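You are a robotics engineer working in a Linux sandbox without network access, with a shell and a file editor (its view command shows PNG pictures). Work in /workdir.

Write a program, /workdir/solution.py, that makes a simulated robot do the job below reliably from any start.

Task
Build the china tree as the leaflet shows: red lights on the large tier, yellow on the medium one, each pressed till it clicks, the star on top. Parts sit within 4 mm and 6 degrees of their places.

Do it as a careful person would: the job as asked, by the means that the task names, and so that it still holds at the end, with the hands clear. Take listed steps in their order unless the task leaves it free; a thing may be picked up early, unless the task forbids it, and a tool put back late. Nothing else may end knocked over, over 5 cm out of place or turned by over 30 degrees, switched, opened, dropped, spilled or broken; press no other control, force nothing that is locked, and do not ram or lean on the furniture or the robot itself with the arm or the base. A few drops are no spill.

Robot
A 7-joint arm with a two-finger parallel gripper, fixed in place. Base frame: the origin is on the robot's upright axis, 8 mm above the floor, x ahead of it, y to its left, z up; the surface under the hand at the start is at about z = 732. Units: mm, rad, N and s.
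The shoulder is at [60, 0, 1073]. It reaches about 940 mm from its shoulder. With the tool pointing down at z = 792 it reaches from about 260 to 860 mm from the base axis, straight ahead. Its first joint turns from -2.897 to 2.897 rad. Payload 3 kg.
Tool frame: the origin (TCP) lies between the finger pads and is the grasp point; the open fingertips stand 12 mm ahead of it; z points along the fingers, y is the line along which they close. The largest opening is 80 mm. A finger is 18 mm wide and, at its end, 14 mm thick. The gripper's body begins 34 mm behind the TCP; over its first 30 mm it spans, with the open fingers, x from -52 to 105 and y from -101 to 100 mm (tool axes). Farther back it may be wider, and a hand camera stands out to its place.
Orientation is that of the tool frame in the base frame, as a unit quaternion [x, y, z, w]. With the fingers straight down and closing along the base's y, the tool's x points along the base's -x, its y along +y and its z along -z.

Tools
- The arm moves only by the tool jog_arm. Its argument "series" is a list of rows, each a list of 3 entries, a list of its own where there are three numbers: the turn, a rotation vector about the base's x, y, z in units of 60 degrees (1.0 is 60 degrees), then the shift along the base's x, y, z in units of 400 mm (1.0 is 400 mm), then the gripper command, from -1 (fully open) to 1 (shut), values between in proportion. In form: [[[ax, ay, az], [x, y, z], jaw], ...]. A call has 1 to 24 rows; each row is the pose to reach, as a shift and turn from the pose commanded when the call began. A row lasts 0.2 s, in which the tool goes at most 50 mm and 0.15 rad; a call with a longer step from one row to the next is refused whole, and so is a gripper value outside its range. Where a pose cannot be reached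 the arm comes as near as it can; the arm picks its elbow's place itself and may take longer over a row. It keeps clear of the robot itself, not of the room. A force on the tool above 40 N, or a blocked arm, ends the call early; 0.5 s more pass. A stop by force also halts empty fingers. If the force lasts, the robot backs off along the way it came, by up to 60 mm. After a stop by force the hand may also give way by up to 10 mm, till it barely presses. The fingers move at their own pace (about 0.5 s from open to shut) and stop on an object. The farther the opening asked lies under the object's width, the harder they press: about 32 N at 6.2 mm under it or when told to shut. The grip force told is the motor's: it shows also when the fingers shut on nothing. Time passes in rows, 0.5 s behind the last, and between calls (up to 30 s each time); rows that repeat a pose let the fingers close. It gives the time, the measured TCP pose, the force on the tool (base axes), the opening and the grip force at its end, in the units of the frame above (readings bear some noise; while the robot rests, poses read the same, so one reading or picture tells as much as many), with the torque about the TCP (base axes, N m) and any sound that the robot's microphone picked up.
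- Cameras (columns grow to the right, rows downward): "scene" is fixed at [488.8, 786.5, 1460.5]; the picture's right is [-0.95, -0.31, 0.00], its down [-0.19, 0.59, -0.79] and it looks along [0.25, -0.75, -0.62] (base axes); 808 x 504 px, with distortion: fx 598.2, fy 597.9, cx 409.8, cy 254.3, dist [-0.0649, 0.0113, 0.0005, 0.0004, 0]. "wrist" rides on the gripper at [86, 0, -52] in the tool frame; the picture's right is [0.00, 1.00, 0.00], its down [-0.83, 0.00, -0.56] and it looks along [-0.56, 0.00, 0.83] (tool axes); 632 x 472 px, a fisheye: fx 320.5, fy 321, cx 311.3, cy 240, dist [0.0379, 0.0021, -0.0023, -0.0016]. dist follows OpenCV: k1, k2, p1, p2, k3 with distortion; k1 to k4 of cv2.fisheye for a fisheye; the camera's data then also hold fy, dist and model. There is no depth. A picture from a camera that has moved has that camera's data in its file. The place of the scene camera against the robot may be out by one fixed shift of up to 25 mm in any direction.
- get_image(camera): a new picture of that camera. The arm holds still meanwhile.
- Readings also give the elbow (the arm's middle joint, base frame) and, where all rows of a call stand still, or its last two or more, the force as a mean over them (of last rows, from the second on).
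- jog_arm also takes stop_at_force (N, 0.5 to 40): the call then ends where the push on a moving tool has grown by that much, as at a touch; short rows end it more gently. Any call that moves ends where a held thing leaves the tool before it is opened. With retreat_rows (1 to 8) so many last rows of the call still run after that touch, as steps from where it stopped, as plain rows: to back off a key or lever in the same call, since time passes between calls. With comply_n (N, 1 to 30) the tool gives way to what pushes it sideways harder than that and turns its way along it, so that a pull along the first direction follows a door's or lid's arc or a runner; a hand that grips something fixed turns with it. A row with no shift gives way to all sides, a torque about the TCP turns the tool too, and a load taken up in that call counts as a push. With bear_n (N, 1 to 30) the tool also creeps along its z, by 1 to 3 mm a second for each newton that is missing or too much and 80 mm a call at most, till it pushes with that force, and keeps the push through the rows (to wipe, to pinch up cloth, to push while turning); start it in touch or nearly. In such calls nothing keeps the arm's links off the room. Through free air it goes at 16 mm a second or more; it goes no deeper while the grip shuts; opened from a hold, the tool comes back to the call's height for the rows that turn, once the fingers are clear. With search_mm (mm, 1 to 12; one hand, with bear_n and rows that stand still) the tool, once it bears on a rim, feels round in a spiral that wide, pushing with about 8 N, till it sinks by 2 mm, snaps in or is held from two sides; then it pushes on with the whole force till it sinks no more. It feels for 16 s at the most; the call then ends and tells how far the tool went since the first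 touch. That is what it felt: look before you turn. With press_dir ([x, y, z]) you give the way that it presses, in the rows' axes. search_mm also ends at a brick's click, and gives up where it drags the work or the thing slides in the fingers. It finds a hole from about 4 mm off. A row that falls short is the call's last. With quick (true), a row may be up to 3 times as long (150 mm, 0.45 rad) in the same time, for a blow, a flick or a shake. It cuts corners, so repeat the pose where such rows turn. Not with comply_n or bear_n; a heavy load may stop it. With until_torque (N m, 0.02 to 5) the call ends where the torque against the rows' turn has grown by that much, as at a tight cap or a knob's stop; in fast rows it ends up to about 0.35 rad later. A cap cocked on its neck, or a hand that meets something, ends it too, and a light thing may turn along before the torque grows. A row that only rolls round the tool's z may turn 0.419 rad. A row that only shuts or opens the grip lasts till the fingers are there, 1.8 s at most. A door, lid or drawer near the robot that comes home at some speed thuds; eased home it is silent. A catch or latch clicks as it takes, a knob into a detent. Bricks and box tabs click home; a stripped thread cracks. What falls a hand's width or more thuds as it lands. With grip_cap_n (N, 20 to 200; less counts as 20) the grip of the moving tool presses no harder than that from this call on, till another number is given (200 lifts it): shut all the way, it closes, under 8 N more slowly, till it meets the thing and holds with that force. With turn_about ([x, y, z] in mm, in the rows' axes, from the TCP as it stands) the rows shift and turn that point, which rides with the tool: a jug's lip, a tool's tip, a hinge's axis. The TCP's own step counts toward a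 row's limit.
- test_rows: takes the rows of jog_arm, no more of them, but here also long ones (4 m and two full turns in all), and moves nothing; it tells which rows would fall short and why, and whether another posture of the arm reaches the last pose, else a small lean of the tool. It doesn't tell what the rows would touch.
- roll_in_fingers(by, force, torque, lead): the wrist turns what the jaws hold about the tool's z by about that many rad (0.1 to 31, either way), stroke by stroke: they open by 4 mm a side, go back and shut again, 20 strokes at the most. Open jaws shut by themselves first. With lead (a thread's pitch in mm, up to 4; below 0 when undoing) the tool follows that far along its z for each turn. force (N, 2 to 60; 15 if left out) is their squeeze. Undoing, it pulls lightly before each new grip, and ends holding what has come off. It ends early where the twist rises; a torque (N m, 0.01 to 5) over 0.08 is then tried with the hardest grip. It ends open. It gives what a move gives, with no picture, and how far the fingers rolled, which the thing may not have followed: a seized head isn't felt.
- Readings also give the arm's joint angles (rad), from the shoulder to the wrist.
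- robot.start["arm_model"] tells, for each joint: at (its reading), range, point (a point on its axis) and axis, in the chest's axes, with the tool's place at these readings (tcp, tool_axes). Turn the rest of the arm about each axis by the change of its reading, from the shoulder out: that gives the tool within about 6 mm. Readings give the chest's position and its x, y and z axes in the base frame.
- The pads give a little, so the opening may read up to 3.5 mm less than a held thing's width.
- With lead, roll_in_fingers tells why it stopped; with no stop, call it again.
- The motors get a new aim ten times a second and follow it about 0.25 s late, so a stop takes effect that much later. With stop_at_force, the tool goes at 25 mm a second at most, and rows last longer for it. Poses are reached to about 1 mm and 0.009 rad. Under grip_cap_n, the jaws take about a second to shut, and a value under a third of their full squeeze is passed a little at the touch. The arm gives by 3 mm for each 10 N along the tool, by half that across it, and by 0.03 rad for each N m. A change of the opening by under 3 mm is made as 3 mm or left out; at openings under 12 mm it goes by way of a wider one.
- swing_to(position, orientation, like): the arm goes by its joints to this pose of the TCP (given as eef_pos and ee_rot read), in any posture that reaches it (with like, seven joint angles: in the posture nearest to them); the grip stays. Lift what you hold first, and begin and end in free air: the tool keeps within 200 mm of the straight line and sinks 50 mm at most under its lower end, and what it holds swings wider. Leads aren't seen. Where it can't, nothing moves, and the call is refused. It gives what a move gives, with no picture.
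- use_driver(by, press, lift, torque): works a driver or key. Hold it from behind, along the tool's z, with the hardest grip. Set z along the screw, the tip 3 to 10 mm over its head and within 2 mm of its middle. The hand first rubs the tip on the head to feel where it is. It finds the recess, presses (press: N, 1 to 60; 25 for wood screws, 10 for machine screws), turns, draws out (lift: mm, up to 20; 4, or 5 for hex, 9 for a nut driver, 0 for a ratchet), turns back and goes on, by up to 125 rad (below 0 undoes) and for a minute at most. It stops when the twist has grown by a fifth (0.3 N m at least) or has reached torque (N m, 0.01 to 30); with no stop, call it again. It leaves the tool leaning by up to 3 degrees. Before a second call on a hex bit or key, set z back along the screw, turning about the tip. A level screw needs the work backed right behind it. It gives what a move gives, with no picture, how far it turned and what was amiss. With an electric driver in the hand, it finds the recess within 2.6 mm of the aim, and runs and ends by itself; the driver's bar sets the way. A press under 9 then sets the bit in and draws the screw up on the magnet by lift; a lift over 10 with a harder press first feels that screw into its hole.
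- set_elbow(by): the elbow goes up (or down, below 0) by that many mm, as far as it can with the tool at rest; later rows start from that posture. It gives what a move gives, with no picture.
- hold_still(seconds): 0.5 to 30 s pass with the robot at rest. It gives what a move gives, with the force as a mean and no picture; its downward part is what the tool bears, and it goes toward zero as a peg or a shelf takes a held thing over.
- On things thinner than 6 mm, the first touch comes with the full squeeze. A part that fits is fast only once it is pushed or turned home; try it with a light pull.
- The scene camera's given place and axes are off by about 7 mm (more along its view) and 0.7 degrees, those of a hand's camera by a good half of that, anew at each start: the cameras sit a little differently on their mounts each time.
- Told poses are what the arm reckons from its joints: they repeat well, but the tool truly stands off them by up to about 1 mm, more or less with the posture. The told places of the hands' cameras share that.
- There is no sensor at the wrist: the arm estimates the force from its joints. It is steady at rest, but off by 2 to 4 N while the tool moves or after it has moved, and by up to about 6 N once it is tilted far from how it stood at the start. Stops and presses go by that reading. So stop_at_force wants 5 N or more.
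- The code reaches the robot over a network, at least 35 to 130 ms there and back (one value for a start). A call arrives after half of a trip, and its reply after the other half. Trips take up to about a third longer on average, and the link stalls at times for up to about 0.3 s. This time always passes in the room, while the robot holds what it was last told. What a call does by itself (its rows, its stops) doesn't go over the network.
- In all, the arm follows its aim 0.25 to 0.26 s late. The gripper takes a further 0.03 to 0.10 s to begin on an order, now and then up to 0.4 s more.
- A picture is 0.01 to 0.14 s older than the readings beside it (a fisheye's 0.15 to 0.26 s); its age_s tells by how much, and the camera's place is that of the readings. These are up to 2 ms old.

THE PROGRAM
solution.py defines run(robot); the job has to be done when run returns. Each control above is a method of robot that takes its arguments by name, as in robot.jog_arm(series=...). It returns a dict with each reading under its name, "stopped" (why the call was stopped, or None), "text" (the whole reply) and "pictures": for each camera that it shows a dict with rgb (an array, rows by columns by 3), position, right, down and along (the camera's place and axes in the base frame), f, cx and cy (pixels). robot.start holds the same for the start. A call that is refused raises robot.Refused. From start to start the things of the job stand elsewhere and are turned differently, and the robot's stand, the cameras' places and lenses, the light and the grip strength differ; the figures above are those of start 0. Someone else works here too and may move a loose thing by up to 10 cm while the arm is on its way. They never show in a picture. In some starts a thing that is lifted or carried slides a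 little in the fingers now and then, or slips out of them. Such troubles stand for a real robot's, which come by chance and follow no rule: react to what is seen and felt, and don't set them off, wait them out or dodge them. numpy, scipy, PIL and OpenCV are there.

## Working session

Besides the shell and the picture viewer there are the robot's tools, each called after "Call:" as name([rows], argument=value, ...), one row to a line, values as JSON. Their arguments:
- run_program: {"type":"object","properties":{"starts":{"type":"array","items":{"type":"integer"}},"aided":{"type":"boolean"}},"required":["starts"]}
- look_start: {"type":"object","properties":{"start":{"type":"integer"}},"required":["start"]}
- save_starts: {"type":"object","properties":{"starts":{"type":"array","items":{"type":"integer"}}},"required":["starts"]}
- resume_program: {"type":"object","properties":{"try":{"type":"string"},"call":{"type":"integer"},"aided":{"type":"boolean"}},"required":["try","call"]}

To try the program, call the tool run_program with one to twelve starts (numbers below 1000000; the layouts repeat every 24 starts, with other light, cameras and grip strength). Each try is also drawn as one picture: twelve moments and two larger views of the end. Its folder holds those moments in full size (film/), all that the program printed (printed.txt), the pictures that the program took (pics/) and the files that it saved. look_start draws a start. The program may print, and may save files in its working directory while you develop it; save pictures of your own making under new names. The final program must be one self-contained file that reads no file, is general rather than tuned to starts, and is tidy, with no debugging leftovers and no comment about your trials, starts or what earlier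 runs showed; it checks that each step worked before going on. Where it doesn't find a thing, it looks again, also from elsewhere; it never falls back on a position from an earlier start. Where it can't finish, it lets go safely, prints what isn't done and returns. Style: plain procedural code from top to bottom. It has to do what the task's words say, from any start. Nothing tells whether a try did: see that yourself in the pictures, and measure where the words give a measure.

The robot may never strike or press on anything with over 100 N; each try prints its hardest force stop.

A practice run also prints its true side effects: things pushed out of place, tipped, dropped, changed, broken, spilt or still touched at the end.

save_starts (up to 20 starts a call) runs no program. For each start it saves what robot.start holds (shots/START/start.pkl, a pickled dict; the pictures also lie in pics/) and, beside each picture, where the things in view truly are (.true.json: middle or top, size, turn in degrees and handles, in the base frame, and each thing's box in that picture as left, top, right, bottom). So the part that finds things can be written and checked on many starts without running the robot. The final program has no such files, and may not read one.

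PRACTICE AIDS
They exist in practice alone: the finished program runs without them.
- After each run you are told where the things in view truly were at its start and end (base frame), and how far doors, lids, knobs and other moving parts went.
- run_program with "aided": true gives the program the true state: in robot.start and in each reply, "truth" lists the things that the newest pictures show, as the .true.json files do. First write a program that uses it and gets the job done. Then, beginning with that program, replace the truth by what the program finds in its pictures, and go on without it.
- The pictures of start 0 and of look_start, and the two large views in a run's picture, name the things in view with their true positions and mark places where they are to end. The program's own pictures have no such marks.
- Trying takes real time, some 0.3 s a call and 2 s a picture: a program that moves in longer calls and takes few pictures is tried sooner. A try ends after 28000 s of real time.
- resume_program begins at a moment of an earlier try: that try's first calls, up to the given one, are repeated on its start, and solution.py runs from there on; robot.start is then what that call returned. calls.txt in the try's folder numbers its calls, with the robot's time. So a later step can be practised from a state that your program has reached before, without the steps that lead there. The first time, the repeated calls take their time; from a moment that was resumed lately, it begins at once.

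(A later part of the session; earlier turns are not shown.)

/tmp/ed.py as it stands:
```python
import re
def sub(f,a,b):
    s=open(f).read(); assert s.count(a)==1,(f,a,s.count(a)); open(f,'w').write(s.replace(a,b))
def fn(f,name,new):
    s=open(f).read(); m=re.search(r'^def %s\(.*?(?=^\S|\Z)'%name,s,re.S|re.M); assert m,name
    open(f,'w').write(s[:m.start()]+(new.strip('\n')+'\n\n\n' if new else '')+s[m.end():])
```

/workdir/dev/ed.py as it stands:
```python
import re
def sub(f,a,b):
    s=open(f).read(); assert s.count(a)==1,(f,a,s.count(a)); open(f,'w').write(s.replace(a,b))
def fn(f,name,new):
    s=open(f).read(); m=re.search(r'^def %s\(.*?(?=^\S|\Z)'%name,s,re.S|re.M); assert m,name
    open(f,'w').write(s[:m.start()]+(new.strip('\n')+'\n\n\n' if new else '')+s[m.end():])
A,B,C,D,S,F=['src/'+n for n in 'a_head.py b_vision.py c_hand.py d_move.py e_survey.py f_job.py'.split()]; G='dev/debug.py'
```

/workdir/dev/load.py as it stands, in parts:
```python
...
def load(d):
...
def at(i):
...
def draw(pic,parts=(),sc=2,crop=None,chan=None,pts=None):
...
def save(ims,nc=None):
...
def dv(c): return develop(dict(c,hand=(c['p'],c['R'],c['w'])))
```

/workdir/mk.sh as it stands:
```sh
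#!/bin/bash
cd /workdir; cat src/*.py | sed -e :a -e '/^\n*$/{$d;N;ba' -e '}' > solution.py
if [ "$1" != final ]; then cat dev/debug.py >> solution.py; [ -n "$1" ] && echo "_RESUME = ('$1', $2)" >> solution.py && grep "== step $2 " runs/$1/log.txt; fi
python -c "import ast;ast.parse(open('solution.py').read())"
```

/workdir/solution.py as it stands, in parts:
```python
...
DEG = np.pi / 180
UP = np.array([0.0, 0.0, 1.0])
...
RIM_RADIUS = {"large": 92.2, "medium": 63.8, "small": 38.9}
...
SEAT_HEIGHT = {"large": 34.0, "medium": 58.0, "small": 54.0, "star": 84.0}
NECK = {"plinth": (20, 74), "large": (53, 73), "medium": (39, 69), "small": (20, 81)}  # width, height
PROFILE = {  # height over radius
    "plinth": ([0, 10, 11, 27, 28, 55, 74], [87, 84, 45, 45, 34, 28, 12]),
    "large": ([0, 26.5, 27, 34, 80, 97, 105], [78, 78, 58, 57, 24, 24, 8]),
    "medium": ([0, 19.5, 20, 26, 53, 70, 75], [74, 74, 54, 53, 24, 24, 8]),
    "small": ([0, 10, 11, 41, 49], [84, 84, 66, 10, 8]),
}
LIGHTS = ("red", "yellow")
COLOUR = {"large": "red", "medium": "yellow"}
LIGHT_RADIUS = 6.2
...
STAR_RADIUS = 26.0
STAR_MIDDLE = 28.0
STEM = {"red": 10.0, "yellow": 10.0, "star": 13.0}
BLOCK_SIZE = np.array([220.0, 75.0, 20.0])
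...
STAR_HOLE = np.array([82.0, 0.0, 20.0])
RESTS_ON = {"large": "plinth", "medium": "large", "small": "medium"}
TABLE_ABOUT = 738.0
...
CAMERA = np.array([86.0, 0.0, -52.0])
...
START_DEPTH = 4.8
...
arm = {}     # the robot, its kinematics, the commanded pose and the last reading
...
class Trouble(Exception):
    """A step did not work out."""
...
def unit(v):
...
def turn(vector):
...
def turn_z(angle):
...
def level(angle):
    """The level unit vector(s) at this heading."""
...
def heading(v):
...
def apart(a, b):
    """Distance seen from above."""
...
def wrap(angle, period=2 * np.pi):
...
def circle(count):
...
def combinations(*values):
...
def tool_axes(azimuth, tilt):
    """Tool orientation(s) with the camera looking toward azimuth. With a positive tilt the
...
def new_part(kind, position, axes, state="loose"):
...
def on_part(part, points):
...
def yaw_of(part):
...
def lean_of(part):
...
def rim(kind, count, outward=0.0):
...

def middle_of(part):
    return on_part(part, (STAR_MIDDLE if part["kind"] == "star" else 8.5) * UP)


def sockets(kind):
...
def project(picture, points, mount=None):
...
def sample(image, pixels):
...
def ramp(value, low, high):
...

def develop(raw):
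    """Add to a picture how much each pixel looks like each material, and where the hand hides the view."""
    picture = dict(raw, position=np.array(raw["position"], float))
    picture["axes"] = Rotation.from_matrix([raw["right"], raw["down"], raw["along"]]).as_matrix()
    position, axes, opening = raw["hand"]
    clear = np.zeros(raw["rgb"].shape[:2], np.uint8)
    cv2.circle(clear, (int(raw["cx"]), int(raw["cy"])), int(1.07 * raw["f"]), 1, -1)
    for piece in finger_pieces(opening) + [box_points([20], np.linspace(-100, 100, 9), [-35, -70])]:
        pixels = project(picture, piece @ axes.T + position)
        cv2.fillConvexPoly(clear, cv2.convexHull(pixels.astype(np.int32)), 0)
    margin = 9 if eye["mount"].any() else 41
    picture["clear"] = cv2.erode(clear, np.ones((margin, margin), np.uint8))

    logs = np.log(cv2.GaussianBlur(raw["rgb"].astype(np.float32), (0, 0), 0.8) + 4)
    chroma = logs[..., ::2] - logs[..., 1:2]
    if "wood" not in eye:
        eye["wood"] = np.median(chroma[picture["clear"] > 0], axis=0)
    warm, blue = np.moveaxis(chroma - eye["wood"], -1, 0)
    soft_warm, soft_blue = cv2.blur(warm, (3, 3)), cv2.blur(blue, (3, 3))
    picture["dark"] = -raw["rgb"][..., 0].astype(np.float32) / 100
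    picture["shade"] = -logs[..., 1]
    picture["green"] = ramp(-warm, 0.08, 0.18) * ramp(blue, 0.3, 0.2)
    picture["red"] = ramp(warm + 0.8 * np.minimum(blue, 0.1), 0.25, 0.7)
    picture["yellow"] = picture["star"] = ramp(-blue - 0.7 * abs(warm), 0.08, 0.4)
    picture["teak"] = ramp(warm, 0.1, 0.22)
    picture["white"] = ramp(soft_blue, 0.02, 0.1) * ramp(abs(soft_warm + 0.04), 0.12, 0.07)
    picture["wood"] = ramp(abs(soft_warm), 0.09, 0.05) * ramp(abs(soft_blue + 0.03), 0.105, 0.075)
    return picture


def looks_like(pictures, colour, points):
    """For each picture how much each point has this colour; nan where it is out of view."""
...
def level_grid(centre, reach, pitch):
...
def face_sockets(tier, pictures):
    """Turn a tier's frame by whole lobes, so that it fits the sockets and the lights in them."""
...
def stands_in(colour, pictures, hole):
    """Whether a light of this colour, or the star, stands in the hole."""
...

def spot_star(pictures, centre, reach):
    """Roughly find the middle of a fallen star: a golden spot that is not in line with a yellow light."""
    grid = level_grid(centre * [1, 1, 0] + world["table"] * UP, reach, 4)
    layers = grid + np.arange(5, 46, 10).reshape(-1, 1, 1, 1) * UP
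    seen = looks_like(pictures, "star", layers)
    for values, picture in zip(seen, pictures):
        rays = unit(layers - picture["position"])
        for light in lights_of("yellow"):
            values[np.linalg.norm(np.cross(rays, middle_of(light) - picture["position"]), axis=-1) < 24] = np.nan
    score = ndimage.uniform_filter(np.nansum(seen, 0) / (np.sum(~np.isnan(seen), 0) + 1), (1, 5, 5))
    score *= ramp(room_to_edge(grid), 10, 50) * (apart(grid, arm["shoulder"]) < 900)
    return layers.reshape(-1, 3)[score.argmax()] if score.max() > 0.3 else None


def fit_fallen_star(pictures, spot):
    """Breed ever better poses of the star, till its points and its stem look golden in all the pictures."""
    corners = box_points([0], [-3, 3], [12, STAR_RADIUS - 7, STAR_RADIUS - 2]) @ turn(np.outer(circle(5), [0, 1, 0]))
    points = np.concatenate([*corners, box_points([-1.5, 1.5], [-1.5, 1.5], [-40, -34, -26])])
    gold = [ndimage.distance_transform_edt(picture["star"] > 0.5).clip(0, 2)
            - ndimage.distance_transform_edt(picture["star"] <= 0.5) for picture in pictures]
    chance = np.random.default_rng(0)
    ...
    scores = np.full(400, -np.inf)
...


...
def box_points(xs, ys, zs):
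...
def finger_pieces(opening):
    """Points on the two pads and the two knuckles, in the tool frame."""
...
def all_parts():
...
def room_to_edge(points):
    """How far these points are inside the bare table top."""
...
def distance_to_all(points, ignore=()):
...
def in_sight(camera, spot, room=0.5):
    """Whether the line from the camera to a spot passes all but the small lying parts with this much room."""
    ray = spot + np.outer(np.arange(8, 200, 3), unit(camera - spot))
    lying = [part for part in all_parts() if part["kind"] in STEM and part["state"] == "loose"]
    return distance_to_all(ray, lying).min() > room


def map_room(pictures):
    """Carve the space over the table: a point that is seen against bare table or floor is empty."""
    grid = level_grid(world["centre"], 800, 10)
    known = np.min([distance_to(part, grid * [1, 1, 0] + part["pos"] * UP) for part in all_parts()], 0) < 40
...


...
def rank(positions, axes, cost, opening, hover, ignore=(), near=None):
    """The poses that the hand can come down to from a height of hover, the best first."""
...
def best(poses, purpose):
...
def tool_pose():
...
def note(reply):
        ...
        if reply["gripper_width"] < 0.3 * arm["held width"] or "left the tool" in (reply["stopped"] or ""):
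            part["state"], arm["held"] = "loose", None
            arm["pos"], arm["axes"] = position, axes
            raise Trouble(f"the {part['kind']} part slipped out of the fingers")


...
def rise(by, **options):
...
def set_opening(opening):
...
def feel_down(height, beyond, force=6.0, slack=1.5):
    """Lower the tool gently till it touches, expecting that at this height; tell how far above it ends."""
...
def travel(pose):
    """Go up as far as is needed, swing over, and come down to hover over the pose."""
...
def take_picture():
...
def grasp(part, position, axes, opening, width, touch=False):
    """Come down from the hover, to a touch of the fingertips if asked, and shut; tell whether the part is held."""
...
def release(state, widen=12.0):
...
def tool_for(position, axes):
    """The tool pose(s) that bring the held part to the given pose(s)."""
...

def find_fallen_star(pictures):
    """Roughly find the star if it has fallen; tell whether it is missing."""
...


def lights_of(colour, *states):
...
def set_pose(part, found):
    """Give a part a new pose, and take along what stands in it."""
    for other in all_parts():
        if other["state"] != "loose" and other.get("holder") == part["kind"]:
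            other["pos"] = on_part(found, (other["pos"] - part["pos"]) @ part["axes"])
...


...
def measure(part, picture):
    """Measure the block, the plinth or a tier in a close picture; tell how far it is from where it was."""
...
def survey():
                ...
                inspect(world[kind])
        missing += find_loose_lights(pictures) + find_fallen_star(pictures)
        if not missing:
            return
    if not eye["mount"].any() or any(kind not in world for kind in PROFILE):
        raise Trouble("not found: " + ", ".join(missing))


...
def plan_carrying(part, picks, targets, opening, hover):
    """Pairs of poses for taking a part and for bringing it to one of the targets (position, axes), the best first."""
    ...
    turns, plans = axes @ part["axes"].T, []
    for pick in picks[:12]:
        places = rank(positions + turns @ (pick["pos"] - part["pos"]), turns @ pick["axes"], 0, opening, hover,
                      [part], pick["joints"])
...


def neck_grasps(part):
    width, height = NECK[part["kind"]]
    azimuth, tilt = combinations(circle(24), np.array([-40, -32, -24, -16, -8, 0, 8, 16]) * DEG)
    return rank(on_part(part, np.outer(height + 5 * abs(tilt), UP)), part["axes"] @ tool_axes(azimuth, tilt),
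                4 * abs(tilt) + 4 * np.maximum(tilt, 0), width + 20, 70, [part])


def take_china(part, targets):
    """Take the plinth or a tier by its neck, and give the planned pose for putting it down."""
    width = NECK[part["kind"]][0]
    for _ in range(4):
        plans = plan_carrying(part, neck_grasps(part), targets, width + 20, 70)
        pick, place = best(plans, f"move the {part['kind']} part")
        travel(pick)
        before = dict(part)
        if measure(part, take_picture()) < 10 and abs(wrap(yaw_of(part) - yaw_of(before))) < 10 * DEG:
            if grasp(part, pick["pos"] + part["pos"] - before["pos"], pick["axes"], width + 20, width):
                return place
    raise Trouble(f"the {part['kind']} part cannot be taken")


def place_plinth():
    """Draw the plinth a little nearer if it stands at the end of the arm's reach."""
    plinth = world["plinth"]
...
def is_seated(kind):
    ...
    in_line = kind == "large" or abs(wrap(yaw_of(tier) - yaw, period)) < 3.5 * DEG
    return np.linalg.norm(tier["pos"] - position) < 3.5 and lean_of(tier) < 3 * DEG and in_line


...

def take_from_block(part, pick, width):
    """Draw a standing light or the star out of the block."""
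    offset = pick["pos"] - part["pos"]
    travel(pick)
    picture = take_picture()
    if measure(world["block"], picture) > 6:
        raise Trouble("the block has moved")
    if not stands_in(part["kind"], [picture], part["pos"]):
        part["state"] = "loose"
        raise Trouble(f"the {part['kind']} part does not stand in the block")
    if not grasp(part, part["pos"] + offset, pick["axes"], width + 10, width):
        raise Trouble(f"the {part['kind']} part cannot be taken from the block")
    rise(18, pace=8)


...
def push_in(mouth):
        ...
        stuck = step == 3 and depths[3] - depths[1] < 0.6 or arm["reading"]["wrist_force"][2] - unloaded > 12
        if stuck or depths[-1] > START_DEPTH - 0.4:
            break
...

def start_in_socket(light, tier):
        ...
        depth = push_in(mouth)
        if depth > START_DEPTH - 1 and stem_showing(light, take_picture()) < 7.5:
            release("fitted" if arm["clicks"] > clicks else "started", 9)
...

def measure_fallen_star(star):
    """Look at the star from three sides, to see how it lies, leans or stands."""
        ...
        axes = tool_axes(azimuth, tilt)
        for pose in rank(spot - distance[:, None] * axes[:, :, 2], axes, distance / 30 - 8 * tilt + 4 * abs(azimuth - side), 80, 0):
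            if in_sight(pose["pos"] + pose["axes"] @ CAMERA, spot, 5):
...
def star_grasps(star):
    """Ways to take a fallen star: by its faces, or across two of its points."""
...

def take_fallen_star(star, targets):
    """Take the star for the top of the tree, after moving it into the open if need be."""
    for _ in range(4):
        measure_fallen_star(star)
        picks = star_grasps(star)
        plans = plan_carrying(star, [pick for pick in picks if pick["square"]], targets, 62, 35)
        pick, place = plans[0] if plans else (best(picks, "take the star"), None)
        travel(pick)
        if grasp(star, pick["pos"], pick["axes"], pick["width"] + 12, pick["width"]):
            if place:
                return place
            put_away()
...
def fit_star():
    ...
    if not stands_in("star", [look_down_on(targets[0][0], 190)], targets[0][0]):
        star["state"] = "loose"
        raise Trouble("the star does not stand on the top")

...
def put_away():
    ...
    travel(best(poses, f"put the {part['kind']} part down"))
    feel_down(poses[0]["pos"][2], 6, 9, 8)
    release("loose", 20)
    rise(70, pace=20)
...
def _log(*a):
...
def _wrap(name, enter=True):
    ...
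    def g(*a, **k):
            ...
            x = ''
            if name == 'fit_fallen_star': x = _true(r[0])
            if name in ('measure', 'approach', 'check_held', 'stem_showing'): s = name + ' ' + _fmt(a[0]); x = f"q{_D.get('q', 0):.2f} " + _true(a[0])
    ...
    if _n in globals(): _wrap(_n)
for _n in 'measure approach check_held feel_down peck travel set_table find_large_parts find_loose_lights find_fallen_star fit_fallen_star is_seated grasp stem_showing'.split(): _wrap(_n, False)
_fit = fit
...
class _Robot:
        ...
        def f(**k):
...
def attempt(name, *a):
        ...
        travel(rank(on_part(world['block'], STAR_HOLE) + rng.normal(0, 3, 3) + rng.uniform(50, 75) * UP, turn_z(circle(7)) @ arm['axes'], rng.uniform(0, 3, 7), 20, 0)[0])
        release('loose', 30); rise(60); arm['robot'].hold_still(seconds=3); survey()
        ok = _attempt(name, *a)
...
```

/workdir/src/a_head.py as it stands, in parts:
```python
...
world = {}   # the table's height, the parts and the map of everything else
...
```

View /workdir/runs/039_start21/film.png

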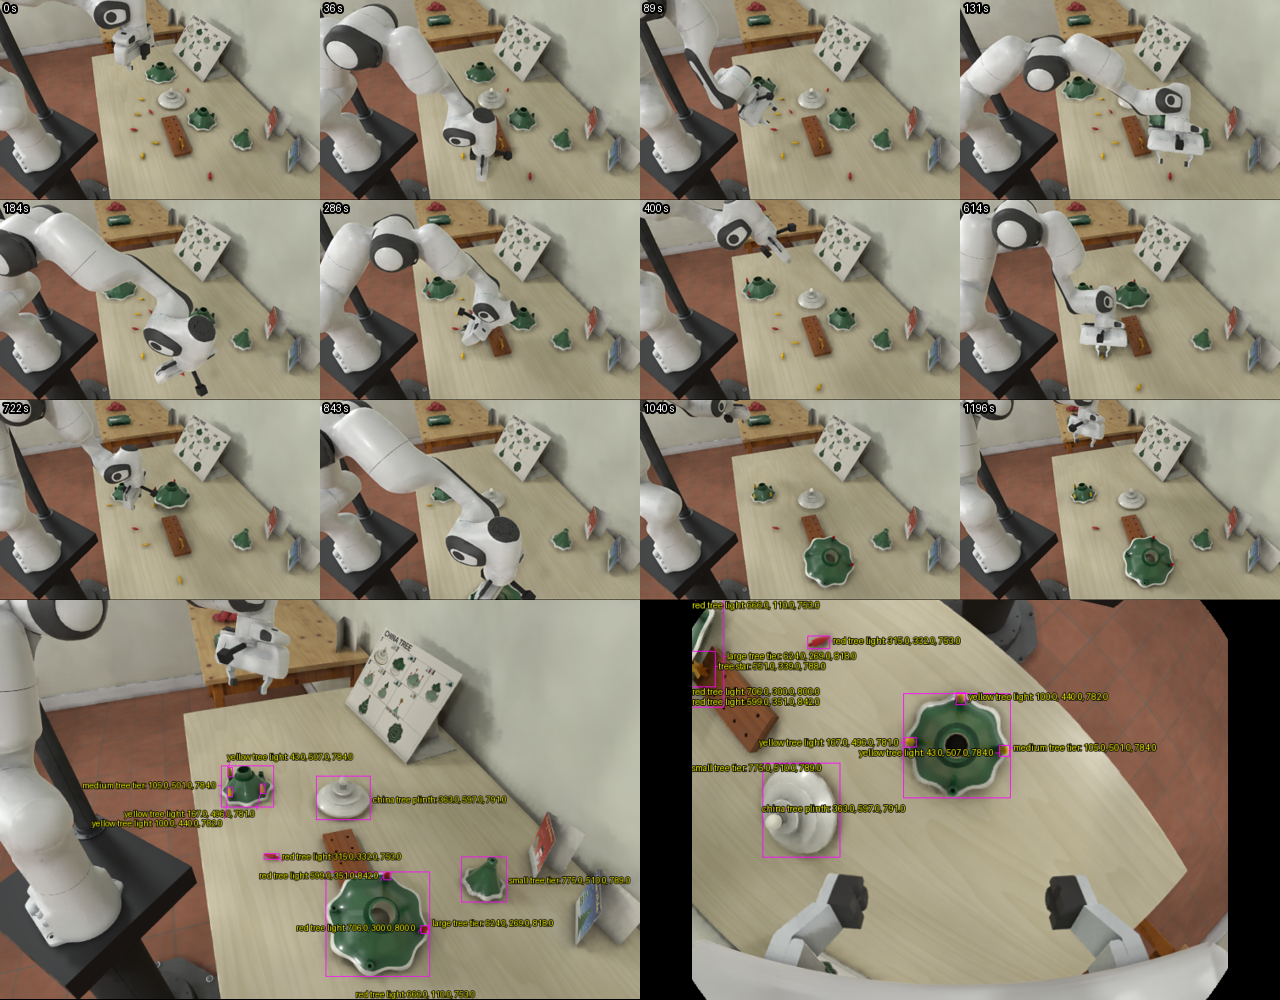

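```bash
cd /workdir && grep -h ' push ' runs/034*/log.txt | grep -v ' -[0-9.]*/[-0-9]* $' | python3 -c "
import sys,numpy as np
D=[];F=[]
for l in sys.stdin:
    v=[tuple(map(float,x.split('/'))) for x in l.split()[2:]]; D.append(v[-1][0]); F.append(max(f for _,f in v))
print(sorted(D)); print(sorted(F))"; grep -B4 ' push ' runs/03[2-4]*/log.txt | grep -c snap; grep -e 'slipped' -e 'left the tool' runs/03[0-4]*/log.txt | grep -v '!!' | sed 's/  */ /g; s/runs.//; s/.log.txt//; s/the held thing left the tool;//' | cut -c1-110
```

```text
[4.1, 4.2, 4.3, 4.3, 4.3, 4.3, 4.3, 4.3, 4.4, 4.4, 4.4, 4.4, 4.4, 4.5, 4.5, 4.5, 4.5, 4.5, 4.5, 4.5, 4.5, 4.5, 4.5, 4.5, 4.5, 4.6, 4.6, 4.6, 4.6, 4.6, 4.6, 4.6, 4.6, 4.6, 4.6, 4.6, 4.6, 4.6, 4.7, 4.7, 4.7, 4.7, 4.7, 4.7, 4.8, 4.8, 4.8, 4.8, 4.9, 4.9, 4.9, 4.9, 5.0, 5.5, 5.7, 7.6]
[2.0, 4.0, 4.0, 4.0, 4.0, 4.0, 4.0, 5.0, 5.0, 5.0, 5.0, 6.0, 6.0, 6.0, 6.0, 6.0, 6.0, 6.0, 6.0, 6.0, 6.0, 7.0, 7.0, 7.0, 7.0, 7.0, 7.0, 7.0, 7.0, 7.0, 8.0, 8.0, 8.0, 8.0, 8.0, 8.0, 8.0, 8.0, 8.0, 8.0, 9.0, 9.0, 9.0, 9.0, 9.0, 9.0, 9.0, 9.0, 10.0, 10.0, 10.0, 10.0, 11.0, 11.0, 11.0, 12.0]
2
032_start12: 145 * None  [575.1, -182.2, 798.5] [0.0, -0.8, 0.1] 0.0 red744/90
033_start16: 44 * None  [469.4, 344.9, 884.8] [-0.5, -2.0, 0.3] 0.0
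033_start16: 427 * None  [771.0, -318.2, 836.0] [-2.2, -9.1, -1.1] 0.0
034_start18: 441 * thud  [591.9, -52.2, 851.6] [-0.2, -1.2, 0.8] 0.0
034_start21: 58 * thud  [309.5, 325.5, 889.7] [-2.1, -2.5, 2.3] 0.0
```

```bash
cd /workdir && grep ' push ' runs/03[2-4]*/log.txt | grep -E ' [5-9]\.[0-9]/[-0-9]* $' | sed 's/  */ /g; s/runs.//; s/.log.txt//'; echo; grep ' push ' runs/034*/log.txt | grep -E '/1[01] .* 4\.[0-9]/[-0-9]* $' | sed 's/  */ /g; s/runs.//; s/.log.txt//'
```

```text
032_start15: 161 push -0.4/2 0.7/4 2.4/6 3.6/7 3.8/9 4.2/10 5.3/13 7.1/-1 
032_start2: 414 push -0.2/-0 0.2/5 2.9/1 3.9/4 4.3/5 4.4/6 5.5/6 5.5/2 
032_start7: 77 push -0.1/4 0.7/4 2.1/6 4.0/6 4.2/8 4.3/8 4.4/9 5.1/11 5.0/3 
032_start7: 138 push -1.5/3 0.8/4 1.4/4 2.9/6 3.2/7 5.5/7 5.4/2 
032_start8: 98 push 0.0/2 1.1/2 2.6/3 3.6/5 5.4/6 5.0/2 
033_start11: 72 push -0.8/-1 1.3/-1 2.0/4 2.3/4 3.8/4 4.3/4 5.2/8 5.1/0 
033_start13: 606 push -0.1/1 1.5/2 2.6/2 3.9/3 5.0/4 5.0/2 
033_start14: 228 push 0.3/0 0.7/1 2.7/2 3.9/4 4.4/4 4.4/4 5.2/5 5.2/0 
033_start14: 479 push -0.5/3 0.9/4 1.9/4 3.0/7 3.6/8 4.1/9 7.3/4 7.4/0 
033_start16: 196 push -0.3/-2 1.3/-1 2.3/2 3.2/3 4.3/2 5.3/4 5.2/-1 
033_start16: 242 push 0.1/-3 1.6/-3 3.0/-1 3.8/1 4.0/1 4.9/3 5.0/-1 
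033_start16: 412 push 0.4/-1 0.8/1 2.4/1 3.6/-0 5.1/3 5.1/-0 
033_start16: 548 push -0.6/-2 0.7/-1 2.1/1 2.4/3 3.9/6 5.9/2 6.0/-3 
033_start17: 205 push -0.2/1 1.4/3 2.5/3 3.5/3 4.4/5 5.1/7 5.0/1 
033_start17: 343 push -0.3/-1 1.3/0 2.9/2 3.8/3 4.3/4 4.4/5 5.5/5 5.6/0 
033_start17: 445 push -0.6/2 1.0/2 2.3/2 2.8/4 3.5/6 5.6/5 5.7/1 
033_start17: 489 push -0.5/0 1.3/2 2.7/3 3.7/5 4.2/6 5.5/6 5.5/1 
033_start19: 350 push -0.2/1 1.4/3 2.9/4 4.1/4 5.2/6 5.1/3 
033_start8: 101 push 0.1/1 1.0/2 2.5/5 3.4/4 4.6/6 5.0/3 
034_start23: 71 push 0.0/2 0.9/3 2.3/2 3.2/3 3.7/4 5.7/3 5.7/-2 
034_start23: 99 push -0.3/-1 1.3/-0 3.0/2 3.8/3 4.2/4 5.7/2 5.5/-1 
034_start23: 359 push -0.6/-2 1.2/-0 2.9/-0 3.5/2 3.9/4 4.8/5 5.0/-0 
034_start23: 407 push -1.0/-1 0.3/-0 2.1/1 2.4/2 3.5/6 3.8/6 7.6/1 7.6/-2 

034_start18: 96 push -0.4/3 0.8/4 1.4/5 2.9/6 3.4/7 3.9/10 4.9/11 4.5/-0 
034_start21: 461 push 0.1/5 0.6/5 1.4/7 2.4/8 4.2/8 4.3/10 4.7/11 4.3/4 
```

```bash
cd /workdir && cat > /tmp/a.py <<'E'
exec(open('dev/load.py').read())
load('039_start21')
print(world['table'],[(t['name'][:3],t['centre'],t['tilt']) for t in P[0]['truth'] if 'light' in t['name']])
print([(t['name'][:3],t['centre'],t['tilt']) for t in P[-1]['truth'] if 'red' in t['name'] or 'large' in t['name'] or 'star' in t['name']])
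load('034_start21')
print([(t['name'][:3],t['centre'],t['tilt']) for t in P[-1]['truth'] if 'light' in t['name']])
E
python /tmp/a.py; grep -e ' 7[45] ' runs/039_start21/log.txt | sed 's/  */ /g' | cut -c1-170
```

```text
747.6 [('red', [334.0, 682.0, 814.0], 0), ('red', [316.0, 328.0, 753.0], 90), ('red', [280.0, 568.0, 814.0], 0), ('red', [680.0, 102.0, 753.0], 90), ('yel', [98.0, 390.0, 753.0], 90), ('yel', [307.0, 509.0, 753.0], 90), ('yel', [410.0, 276.0, 753.0], 90), ('yel', [618.0, 205.0, 753.0], 90)]
[('lar', [624.0, 269.0, 818.0], 21), ('tre', [551.0, 339.0, 788.0], 6), ('red', [706.0, 300.0, 800.0], 21), ('red', [315.0, 332.0, 753.0], 90), ('red', [599.0, 351.0, 842.0], 22), ('red', [666.0, 110.0, 753.0], 90)]
[('red', [335.0, 683.0, 814.0], 0), ('red', [448.0, 626.0, 814.0], 0), ('red', [279.0, 570.0, 814.0], 0), ('red', [391.0, 513.0, 814.0], 1), ('yel', [102.0, 439.0, 785.0], 1), ('yel', [307.0, 509.0, 753.0], 90), ('yel', [43.0, 503.0, 785.0], 1), ('yel', [107.0, 564.0, 785.0], 2)]
 74 * thud the held thing left the tool; [549.8, 419.0, 920.4] [-0.2, 13.1, 3.3] 0.0
 74 !! travel pose[362.8 597.3 854.6] q[ 1.1 0.5 0. 1.7 0. 0.9 -2.1] c0.3 Trouble('the large part slipped out of the fingers')
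 74 put_away 
 74 survey 
 75 !! travel pose[ 318.1 428.1 1097.6] q[ 1. -0.4 -0. 2.6 0. 0.4 -3.1] c0.5 Trouble('the hand was held up (None)')
 75 put_away 
 75 survey 
```

```bash
cd /workdir && cat > /tmp/e.py <<'E'
exec(open('dev/ed.py').read())
fn(A,'middle_of','''
def middle_of(part):
    return on_part(part, (8.5 if part["kind"] in LIGHTS else MIDDLE) * UP)
''')
sub(A,"STAR_MIDDLE = 28.0\n","MIDDLE = 28.0  # the star's middle, and about that of a tier\n")
sub(D,"STAR_MIDDLE","MIDDLE")
fn(B,'spot_star','''
def spot_fallen(kind, pictures, centre, reach):
    """Roughly find a fallen tier or star: a spot of its colour that is not in line with a like part."""
    grid = level_grid(centre * [1, 1, 0] + world["table"] * UP, reach, 4)
    layers = grid + np.arange(5, 46, 10).reshape(-1, 1, 1, 1) * UP
    seen = looks_like(pictures, "star" if kind == "star" else "green", layers)
    for values, picture in zip(seen, pictures):
        rays = unit(layers - picture["position"])
        for other in lights_of("yellow") if kind == "star" else [world[tier] for tier in RIM_RADIUS if tier != kind]:
            passes = np.linalg.norm(np.cross(rays, middle_of(other) - picture["position"]), axis=-1)
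            values[passes < RIM_RADIUS.get(other["kind"], LIGHT_RADIUS) + 18] = np.nan
    size = round(RIM_RADIUS.get(kind, 15) / 3)
    score = ndimage.uniform_filter(np.nansum(seen, 0) / (np.sum(~np.isnan(seen), 0) + 1), (1, size, size))
    score *= ramp(room_to_edge(grid), 10, 50) * (apart(grid, arm["shoulder"]) < 900)
    return layers.reshape(-1, 3)[score.argmax()] if score.max() > 0.3 else None


def marks(kind):
    """Points of a tier or the star, from its middle, and how many pixels inside its colour each is to be seen."""
    if kind == "star":
        corners = box_points([0], [-3, 3], [12, STAR_RADIUS - 7, STAR_RADIUS - 2]) @ turn(np.outer(circle(5), [0, 1, 0]))
        return np.concatenate([*corners, box_points([-1.5, 1.5], [-1.5, 1.5], [-40, -34, -26])]), 2
    width, height = NECK[kind]
    points = np.concatenate([rim(kind, 48), (width / 2 - 2) * level(circle(12)) + height * UP])
    return points - MIDDLE * UP, np.repeat([0, 2], [48, 12])
''')
fn(B,'fit_fallen_star','''
def fit_fallen(kind, pictures, spot):
    """Improve many guesses at a fallen part's pose by chance steps; give the best and its misfit in pixels."""
    points, wanted = marks(kind)
    masks = [picture["star" if kind == "star" else "green"] > 0.5 for picture in pictures]
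    depths = [ndimage.distance_transform_edt(mask).clip(0, 2) - ndimage.distance_transform_edt(~mask) for mask in masks]
    chance, count = np.random.default_rng(0), 400
    middles, axes = np.tile(spot, (count, 1)), Rotation.from_quat(chance.normal(size=(count, 4))).as_matrix()
    misfits = np.full(count, np.inf)
    for step in np.geomspace(1, 0.015, 600):
        shifted, turned = middles + chance.normal(0, 6 * step, (count, 3)), turn(chance.normal(0, step / 4, (count, 3))) @ axes
        placed = shifted[:, None] + points @ turned.transpose(0, 2, 1)
        seen = np.array([sample(depth, project(picture, placed).clip(0, np.subtract(depth.shape[::-1], 1)))
                         for depth, picture in zip(depths, pictures)])
        misfit = np.mean(3 * np.log1p(abs(seen - wanted) / 3), (0, 2))
        better = misfit < misfits
        middles[better], axes[better], misfits[better] = shifted[better], turned[better], misfit[better]
    i = misfits.argmin()
    return new_part(kind, middles[i] - MIDDLE * axes[i, :, 2], axes[i]), misfits[i]
''')
fn(S,'find_fallen_star','''
def find_fallen(part, overviews):
    """Find a fallen tier or star, and look from three sides to see how it rests; tell whether that worked."""
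    kind, pictures = part["kind"], []
    spot = spot_fallen(kind, overviews, world["centre"], 700)
    if spot is None:
        spot = world[RESTS_ON[kind]]["pos"] + (SEAT_HEIGHT[kind] + MIDDLE) * UP
    for side in circle(3):
        azimuth, tilt, distance = combinations(side + np.array([0, -0.5, 0.5]), [0, -0.2, -0.5], [75, 120, 170])
        axes = tool_axes(azimuth, tilt)
        positions = spot - (distance + RIM_RADIUS.get(kind, 0))[:, None] * axes[:, :, 2]
        for pose in rank(positions, axes, distance / 30 - 8 * tilt + 4 * abs(azimuth - side), 80, 0, [part]):
            if in_sight(pose["pos"] + pose["axes"] @ CAMERA, spot, 5):
                set_pose(part, new_part(kind, spot - MIDDLE * UP, turn_z(yaw_of(part))))
                travel(pose)
                pictures.append(take_picture())
                break
    found, misfit = fit_fallen(kind, pictures, spot) if len(pictures) > 1 else (None, np.inf)
    if misfit > 1.3:
        return False
    if kind in RIM_RADIUS:
        found["axes"] = max(found["axes"] @ turn_z(circle(8)), key=lambda axes: np.sum(axes * part["axes"]))
        found = face_sockets(found, pictures)
        if lean_of(found) < 2 * DEG and found["pos"][2] < world["table"] + 3:
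            found, part["state"] = new_part(kind, [*found["pos"][:2], world["table"]], turn_z(yaw_of(found))), "loose"
    set_pose(part, found)
    return True
''')
sub(A,'''"small": "medium"}''','''"small": "medium", "star": "small"}''')
sub(S," + find_fallen_star(pictures)","")
sub(S,'''        map_room(pictures)
        for kind, colour in COLOUR.items():
            if lights_of(colour, "started"):''','''        missing += [part["kind"] for part in all_parts() if part["state"] == "fallen" and not find_fallen(part, pictures)]
        map_room(pictures)
        for kind, colour in COLOUR.items():
            if lights_of(colour, "started") and world[kind]["state"] != "fallen":''')
sub(S,'''any(kind not in world for kind in PROFILE):''','''any(kind not in LIGHTS and world.get(kind, {}).get("state") != "loose" for kind in missing):''')
sub(C,'''    lying = [part for part in all_parts() if part["kind"] in STEM and part["state"] == "loose"]''','''    lying = [part for part in all_parts() if part["state"] == ("loose" if part["kind"] in LIGHTS else "fallen")]''')
sub(C,"all but the small lying parts","all but the lying parts")
sub(D,'''            part["state"], arm["held"] = "loose", None
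            arm["pos"], arm["axes"] = position, axes
''','''            part["state"], arm["held"] = "fallen" if part["kind"] in RESTS_ON else "loose", None
            arm["reading"] = arm["robot"].hold_still(seconds=1.5)
            arm["pos"], arm["axes"] = tool_pose()
''')
fn(F,'measure_fallen_star','')
fn(F,'take_fallen_star','''
def take_fallen_star(star, targets):
    """Take the star for the top of the tree; where it is too hemmed in for that, move it into the open."""
    picks = star_grasps(star)
    plans = plan_carrying(star, [pick for pick in picks if pick["square"]], targets, 62, 35)
    pick, place = plans[0] if plans else (best(picks, "take the star"), None)
    travel(pick)
    if not grasp(star, pick["pos"], pick["axes"], pick["width"] + 12, pick["width"]) or not place:
        raise Trouble("the star has to be taken anew")
    return place
''')
sub(F,'''        star["state"] = "loose"
''','''        star["state"] = "fallen"
''')
sub(F,'''    feel_down(poses[0]["pos"][2], 6, 9, 8)
    release("loose", 20)''','''    feel_down(poses[0]["pos"][2], 6, 9, 8)
    release("fallen" if part["kind"] in RESTS_ON else "loose", 20)''')
fn(F,'take_from_block','''
def take_from_block(part, pick, width):
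    """Draw a standing light or the star out of the block."""
    offset = pick["pos"] - part["pos"]
    travel(pick)
    picture = take_picture()
    if measure(world["block"], picture) > 6:
        raise Trouble("the block has moved")
    there = stands_in(part["kind"], [picture], part["pos"])
    if not there or not grasp(part, part["pos"] + offset, pick["axes"], width + 10, width):
        part["state"] = "fallen" if part["kind"] == "star" else "standing" if there else "loose"
        raise Trouble(f"the {part['kind']} part cannot be taken from the block")
    rise(18, pace=8)
''')
sub(S,'''if other["state"] != "loose" and other.get("holder")''','''if other["state"] not in ("loose", "fallen") and other.get("holder")''')
fn(F,'neck_grasps','''
def neck_grasps(part):
    """Ways to take the plinth or a tier by its neck: from above, or from the side if it lies."""
    width, height = NECK[part["kind"]]
    tilts = np.arange(-40, 17, 8) if lean_of(part) < 60 * DEG else np.arange(-120, 121, 10)
    azimuth, tilt = combinations(circle(24), tilts * DEG)
    axes = part["axes"] @ tool_axes(azimuth, tilt)
    positions = on_part(part, np.outer(height + 5 * abs(tilt) * np.cos(tilt), UP))
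    lowest = (np.concatenate(finger_pieces(width + 20)) @ axes[:, 2].T).min(0)
    raised = np.maximum(world["table"] + 1.5 - lowest - positions[:, 2], 0)
    cost = 4 * abs(tilt) + 4 * np.maximum(tilt, 0) + raised
    return [pick for pick in rank(positions + np.outer(raised, UP), axes, cost, width + 20, 70, [part]) if raised[pick["index"]] < 9]
''')
fn(F,'take_china','''
def take_china(part, targets):
    """Take the plinth or a tier by its neck, and give the planned pose for putting it down."""
    width = NECK[part["kind"]][0]
    for _ in range(4):
        plans = plan_carrying(part, neck_grasps(part), targets, width + 20, 70)
        pick, place = best(plans, f"move the {part['kind']} part")
        travel(pick)
        before = dict(part)
        moved = 0 if part["state"] == "fallen" else measure(part, take_picture())
        if moved < 10 and abs(wrap(yaw_of(part) - yaw_of(before))) < 10 * DEG:
            if grasp(part, pick["pos"] + part["pos"] - before["pos"], pick["axes"], width + 20, width):
                return place
            break
    raise Trouble(f"the {part['kind']} part cannot be taken")
''')
sub(F,"for pick in picks[:12]:\n        places","for pick in picks[:16]:\n        places")
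sub(F,'''    return np.linalg.norm(tier["pos"] - position) < 3.5 and''','''    return tier["state"] == "fitted" and np.linalg.norm(tier["pos"] - position) < 3.5 and''')
sub(F,"depths[-1] > START_DEPTH - 0.4","depths[-1] > START_DEPTH - 1.05")
sub(F,"if depth > START_DEPTH - 1 and","if depth > START_DEPTH - 1.2 and")
sub(G,"find_fallen_star fit_fallen_star","find_fallen fit_fallen")
sub(G,"name == 'fit_fallen_star'","name == 'fit_fallen'")
sub(G,"release('loose', 30)","release('fallen', 30)")
open(G,'a').write('''_SLIPS = []
_tc = take_china
def take_china(part, targets):
    r = _tc(part, targets)
    if _SLIPS and _SLIPS[0][0] == part['kind']:
        _, ref, off, tilt = _SLIPS.pop(0); _log('FORCED', ref, off, tilt)
        out = heading(world[ref]['pos'] - arm['shoulder'])
        travel(rank(*tool_for(world[ref]['pos'] + turn_z(out) @ off, turn(level(out) * tilt * DEG) @ turn_z(circle(12))), 0, 70, 40, [])[0]); rise(-40)
        w = arm['opening']; set_opening(80); rise(70); set_opening(0)
    return r
''')
E
python /tmp/e.py && ./mk.sh 034_start8 4; echo "_SLIPS=[('small','medium',[0,0,90],8),('small','medium',[-22,0,95],0),('small','plinth',[-230,0,40],50),('small','block',[-40,0,40],0)]" >> solution.py; grep -e 'seat_tier' runs/034_start8/log.txt
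```

```text
 537 == step 4 the small tier
 190 seat_tier large@[548.2 130.9 736.9]/-164.8/0.0
 237 seat_tier large@[461.5 637.4 770.3]/-167.0/0.1
 472 seat_tier medium@[548.3 131.6 736.9]/16.0/0.0
 537 seat_tier small@[781.2 470.6 736.9]/35.0/0.0
```

Call:
resume_program(try="034_start8", call=537, aided=true)

```text
start 8: the program ran to its end; ended at 1072 s after 179 calls; force stops 1, the hardest at 40 N; side effects: none; picture: runs/040_start8/film.png
truly, at the start (base frame, mm): china tree plinth middle [482.0, 673.0, 780.0], turned 37.0 degrees; large tree tier middle [179.0, 794.0, 776.0], turned 143.0 degrees; medium tree tier middle [625.0, 558.0, 774.0], turned -38.0 degrees; small tree tier middle [777.0, 473.0, 779.0], turned 129.0 degrees; tree star middle [615.0, 374.0, 777.0], turned -38.0 degrees; red tree light middle [330.0, 632.0, 743.0], turned 106.0 degrees; red tree light middle [300.0, 471.0, 743.0], turned 174.0 degrees; red tree light middle [237.0, 557.0, 743.0], turned 25.0 degrees; red tree light middle [353.0, 548.0, 743.0], turned 144.0 degrees; yellow tree light middle [385.0, 491.0, 743.0], turned 19.0 degrees; yellow tree light middle [425.0, 242.0, 743.0], turned -61.0 degrees; yellow tree light middle [529.0, 317.0, 743.0], turned 137.0 degrees; yellow tree light middle [354.0, 400.0, 743.0], turned -100.0 degrees
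truly, at the end (base frame, mm): china tree plinth middle [461.0, 637.0, 780.0], turned 37.0 degrees; large tree tier middle [462.0, 638.0, 810.0], turned 148.0 degrees; medium tree tier middle [461.0, 639.0, 866.0], turned -32.0 degrees; small tree tier middle [435.0, 587.0, 912.0], turned 130.0 degrees; tree star middle [615.0, 374.0, 777.0], turned -38.0 degrees; red tree light middle [442.0, 725.0, 804.0], turned 157.0 degrees; red tree light middle [375.0, 618.0, 804.0], turned 177.0 degrees; red tree light middle [481.0, 551.0, 804.0], turned -107.0 degrees; red tree light middle [548.0, 658.0, 804.0], turned 42.0 degrees; yellow tree light middle [409.0, 672.0, 862.0], turned 154.0 degrees; yellow tree light middle [495.0, 691.0, 862.0], turned 102.0 degrees; yellow tree light middle [514.0, 606.0, 862.0], turned -16.0 degrees; yellow tree light middle [428.0, 586.0, 862.0], turned -48.0 degrees; drilled teak block middle [551.0, 424.0, 747.0], turned -38.0 degrees
the small tier: the small part slipped out of the fingers
the small tier: the small part slipped out of the fingers
the small tier: no room or reach to move the small part
the small tier: no room or reach to move the small part
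the small tier: no room or reach to move the small part
the small tier: no room or reach to move the small part
Not done: the small tier, the star
```

```bash
cd /workdir && grep -e FORCED -e '!!' -e _fallen -e Error -e peck -e grasp -e 'fit ' runs/040_start8/log.txt | sed 's/  */ /g' | cut -c1-170
```

```text
 9 grasp small@[777.4 472.5 736.7]/38.6/0.0 [777.4 472.5 820.1] 40 20 -> True 
 9 FORCED medium [0, 0, 90] 8
 16 !! seat_tier small@[781.2 470.6 736.9]/35.0/0.0 Trouble('the small part slipped out of the fingers')
 48 fit_fallen small <3> [462. 637.9 910.1] -> small@[460.7 638.3 881.5]/125.6/1.3 0.82 true[0.1 0.1 1.5] y126.0 t0
 48 find_fallen small@[461.8 638.1 988. ]/30.0/7.9 <6> -> True 
 52 grasp small@[460.7 638.3 881.5]/35.6/1.3 [459.2 639.3 962.4] 40 20 -> True 
 52 FORCED medium [-22, 0, 95] 0
 59 !! seat_tier small@[460.7 638.3 881.5]/35.6/1.3 Trouble('the small part slipped out of the fingers')
 91 fit_fallen small <3> [462. 637.9 910.1] -> small@[440.4 598.4 888.1]/64.2/118.5 1.05 true[-21.5 -44.6 44. ] y130.0 t54
 91 find_fallen small@[450.3 619.4 993.2]/30.1/0.2 <6> -> True 
 91 !! seat_tier small@[440.4 598.4 888.1]/64.2/118.5 Trouble('no room or reach to move the small part')
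 120 fit_fallen small <3> [462. 637.9 910.1] -> small@[443.9 603.9 898.4]/64.6/125.4 0.86 true[-23.6 -47.9 38. ] y130.0 t54
 120 find_fallen small@[440.4 598.4 888.1]/64.2/118.5 <6> -> True 
 120 !! seat_tier small@[443.9 603.9 898.4]/64.6/125.4 Trouble('no room or reach to move the small part')
 149 fit_fallen small <3> [462. 637.9 910.1] -> small@[443.8 603.8 898.3]/64.4/126.0 0.86 true[-23.5 -47.5 38.4] y130.0 t54
 149 find_fallen small@[443.9 603.9 898.4]/64.6/125.4 <6> -> True 
 149 !! seat_tier small@[443.8 603.8 898.3]/64.4/126.0 Trouble('no room or reach to move the small part')
 178 fit_fallen small <3> [462. 637.9 910.1] -> small@[443.8 604. 898. ]/64.4/124.9 0.87 true[-23.7 -48. 38.1] y130.0 t54
 178 find_fallen small@[443.8 603.8 898.3]/64.4/126.0 <6> -> True 
 178 !! seat_tier small@[443.8 604. 898. ]/64.4/124.9 Trouble('no room or reach to move the small part')
```

```bash
cd /workdir && cat > /tmp/e.py <<'E'
exec(open('dev/ed.py').read())
sub(B,'''        misfit = np.mean(3 * np.log1p(abs(seen - wanted) / 3), (0, 2))
''','''        misfit = np.mean(3 * np.log1p(abs(seen - wanted) / 3), (0, 2))
        if kind in NECK:
            misfit += ramp(distance_to_all(placed[:, -1], [world[kind]]), 0, -10) + 0.2 * ramp(turned[:, 2, 2], 0.3, -0.3)
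''')
sub(B,"count = np.random.default_rng(0), 400","count = np.random.default_rng(0), 800")
E
python /tmp/e.py; cat > /tmp/a.py <<'E'
exec(open('dev/load.py').read())
load('040_start8')
for n in (48,91,120):
    i=[k for k,c in enumerate(P) if c['tag']==f'c{n}'][0]; at(i); ov=[dv(c) for c in P[i-2:i+1]]; t=time.time(); f,q=fit_fallen('small',ov,np.array([462,637.9,910.1])); print(on_part(f,42*UP),lean_of(f)/DEG,q,time.time()-t)
save([draw(p,[],.7,pts=on_part(f,marks('small')[0]+28*UP)) for p in ov])
E
python /tmp/a.py;  ./mk.sh 034_start8 4; echo "_SLIPS=[('small','medium',[-22,0,95],0),('small','plinth',[-230,0,40],50),('small','block',[-40,0,40],0)]" >> solution.py
```

```text
[460.36 638.92 923.43] 0.8202000292258913 0.8194412780592668 7.72447657585144
[457.18 627.87 862.78] 64.61216618333688 1.1055662437336236 7.492440700531006
[457.08 628.25 865.3 ] 61.7102350744154 1.1178602145661352 7.964996337890625
 537 == step 4 the small tier
```

View /workdir/v/s.png

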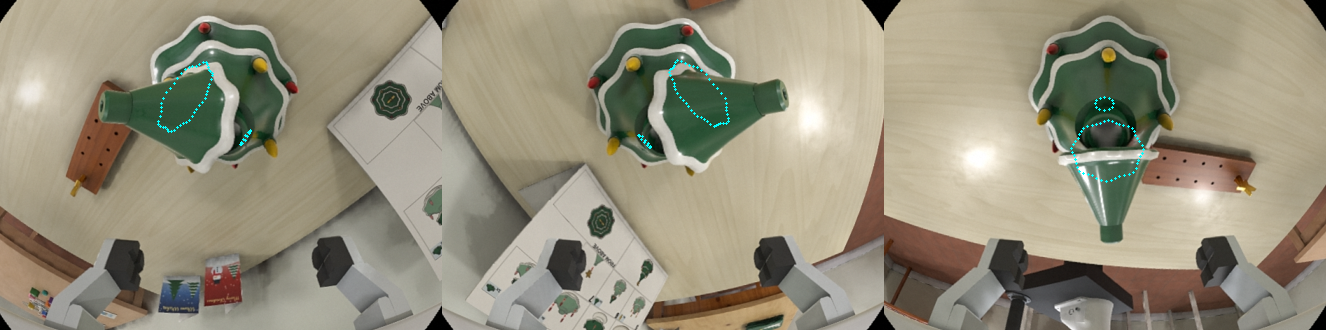

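```bash
cd /workdir && cat > /tmp/e.py <<'E'
exec(open('dev/ed.py').read())
sub(B,'''        pixels = project(picture, piece @ axes.T + position)
        cv2.fillConvexPoly(clear, cv2.convexHull(pixels.astype(np.int32)), 0)
''','''        blank_out(clear, project(picture, piece @ axes.T + position))
''')
sub(B,'''def develop(raw):''','''def blank_out(mask, pixels):
    cv2.fillConvexPoly(mask, cv2.convexHull(pixels.reshape(-1, 2).astype(np.int32)), 0)


def develop(raw):''')
fn(B,'spot_fallen','''
def single_out(kind, picture):
    """The picture with the colour of a tier or the star as the sought one, and the other parts of that colour hidden."""
    clear = picture["clear"].copy()
    for other in lights_of("yellow") if kind == "star" else [world[tier] for tier in RIM_RADIUS if tier != kind]:
        radii, heights = np.array(PROFILE.get(other["kind"], ([8, 6], [-3, 30])))[..., None, None]
        blank_out(clear, project(picture, on_part(other, (radii + 4) * level(circle(16)) + heights * UP)))
    return dict(picture, clear=clear, sought=picture["star" if kind == "star" else "green"])


def spot_fallen(kind, pictures):
    """Roughly find a fallen tier or star: the spot that shows its colour in the most pictures."""
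    pictures = [single_out(kind, picture) for picture in pictures]
    grid = level_grid(world["centre"], 700, 5)
    likely = ramp(room_to_edge(grid), 10, 50) * (apart(grid, arm["shoulder"]) < 900)
    best_score, best = 0.3, world[RESTS_ON[kind]]["pos"] + (SEAT_HEIGHT[kind] + MIDDLE) * UP
    for height in range(5, 200, 10):
        seen = looks_like(pictures, "sought", grid + height * UP)
        fill = np.nansum(seen, 0) / (np.sum(~np.isnan(seen), 0) + 1.5)
        score = likely * ndimage.uniform_filter(fill, round(RIM_RADIUS.get(kind, 16) / 4))
        if height > 60:
            score *= apart(grid, world["plinth"]["pos"]) < 120
        if score.max() > best_score:
            best_score, best = score.max(), grid.reshape(-1, 3)[score.argmax()] + height * UP
    return best
''')
fn(B,'fit_fallen','''
def fit_fallen(kind, pictures, spot):
    """Improve many guesses at a fallen part's pose by chance steps; give the best and its misfit in pixels."""
    pictures = [single_out(kind, picture) for picture in pictures]
    points, wanted = marks(kind)
    masks = [picture["sought"] > 0.5 for picture in pictures]
    depths = [ndimage.distance_transform_edt(mask).clip(0, 2) - ndimage.distance_transform_edt(~mask) for mask in masks]
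    chance, count = np.random.default_rng(0), 600
    middles, axes = np.tile(spot, (count, 1)), Rotation.from_quat(chance.normal(size=(count, 4))).as_matrix()
    misfits = np.full(count, np.inf)
    for step in np.geomspace(1, 0.015, 600):
        shifted = middles + chance.normal(0, 6 * step, (count, 3))
        turned = turn(chance.normal(0, step / 4, (count, 3))) @ axes
        placed = shifted[:, None] + points @ turned.transpose(0, 2, 1)
        seen = np.array([sample(depth, project(picture, placed).clip(0, np.subtract(depth.shape[::-1], 1)))
                         for depth, picture in zip(depths, pictures)])
        misfit = np.mean(3 * np.log1p(abs(seen - wanted) / 3), (0, 2))
        if kind in NECK:
            neck = placed[:, -1]
            misfit += ramp(distance_to_all(neck, [world[kind]]), 0, -10)
            misfit -= 0.5 * np.nan_to_num(looks_like(pictures, "sought", neck)).mean(0)
        better = misfit < misfits
        middles[better], axes[better], misfits[better] = shifted[better], turned[better], misfit[better]
    i = misfits.argmin()
    return new_part(kind, middles[i] - MIDDLE * axes[i, :, 2], axes[i]), misfits[i]
''')
sub(S,'''    spot = spot_fallen(kind, overviews, world["centre"], 700)
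    if spot is None:
        spot = world[RESTS_ON[kind]]["pos"] + (SEAT_HEIGHT[kind] + MIDDLE) * UP
''','''    spot = spot_fallen(kind, overviews)
    set_pose(part, new_part(kind, spot - MIDDLE * UP, turn_z(yaw_of(part))))
''')
sub(S,'''                set_pose(part, new_part(kind, spot - MIDDLE * UP, turn_z(yaw_of(part))))
                travel''','''                travel''')
sub(S,"4 * abs(azimuth - side), 80, 0, [part]):","4 * abs(azimuth - side), 80, 0):")
E
python /tmp/e.py; cat > /tmp/a.py <<'E'
exec(open('dev/load.py').read())
load('040_start8')
for n in (48,91,120):
    i=[k for k,c in enumerate(P) if c['tag']==f'c{n}'][0]; at(i); s=spot_fallen('small',[dv(c) for c in P[i-8:i-2]]); ov=[dv(c) for c in P[i-2:i+1]]; t=time.time(); f,q=fit_fallen('small',ov,s); print(s,on_part(f,42*UP),lean_of(f)/DEG,q,time.time()-t)
load('038_start8')
for n in (58,164,326,401):
    i=[k for k,c in enumerate(P) if c['tag']==f'c{n}'][0]; at(i); s=spot_fallen('star',[dv(c) for c in P[i-8:i-2]]); ov=[dv(c) for c in P[i-2:i+1]]; t=time.time(); f,q=fit_fallen('star',ov,s); print(s,f['pos'],lean_of(f)/DEG,q,time.time()-t)
load('039_start21'); ov=[dv(c) for c in P if 75<int(c['tag'][1:])<=94]; s=spot_fallen('large',ov); f,q=fit_fallen('large',ov[:3],s); print(s,on_part(f,39*UP),lean_of(f)/DEG,q)
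E
python /tmp/a.py;  ./mk.sh 034_start8 4; echo "_SLIPS=[('small','medium',[-22,0,95],0),('small','plinth',[-230,0,40],50),('small','block',[-40,0,40],0)]" >> solution.py
```

```text
[467.16 642.63 921.9 ] [460.24 638.77 923.58] 0.8626624245728635 0.32172633735397227 7.074402093887329
[437.16 587.63 921.9 ] [435.69 587.04 910.84] 55.50792591191361 0.41125518806833583 6.432842016220093
[437.16 587.63 921.9 ] [435.82 587.07 911.22] 54.85588749896116 0.36998471916095554 6.117960214614868
[617.16 377.63 781.9 ] [615.68 374.53 756.91] 0.9660208392027009 0.26055899262428284 3.795816421508789
[717.16 332.63 741.9 ] [706.27 345.32 742.33] 92.34105674514608 0.23854821920394897 3.69913649559021
[677.16 352.63 741.9 ] [645.   359.13 758.21] 109.87701057540761 0.19880518317222595 3.8293962478637695
[647.16 232.63 741.9 ] [662.69 205.53 742.07] 92.17962555729426 0.23124879598617554 4.0972816944122314
[610.03 275.92 802.6 ] [608.25 286.32 762.48] 158.32626089364902 0.4778110263780109
 537 == step 4 the small tier
```

```bash
cd /workdir && cat > /tmp/e.py <<'E'
exec(open('dev/ed.py').read())
sub(B,'''ramp(distance_to_all(neck, [world[kind]]), 0, -10)''','''ramp(np.minimum(distance_to_all(neck, [world[kind]]), neck[:, 2] - world["table"]), 0, -10)''')
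E
python /tmp/e.py;  ./mk.sh 034_start8 4; echo "_SLIPS=[('small','medium',[-22,0,95],0),('small','plinth',[-230,0,40],50),('small','block',[-40,0,40],0)]" >> solution.py
```

```text
 537 == step 4 the small tier
```

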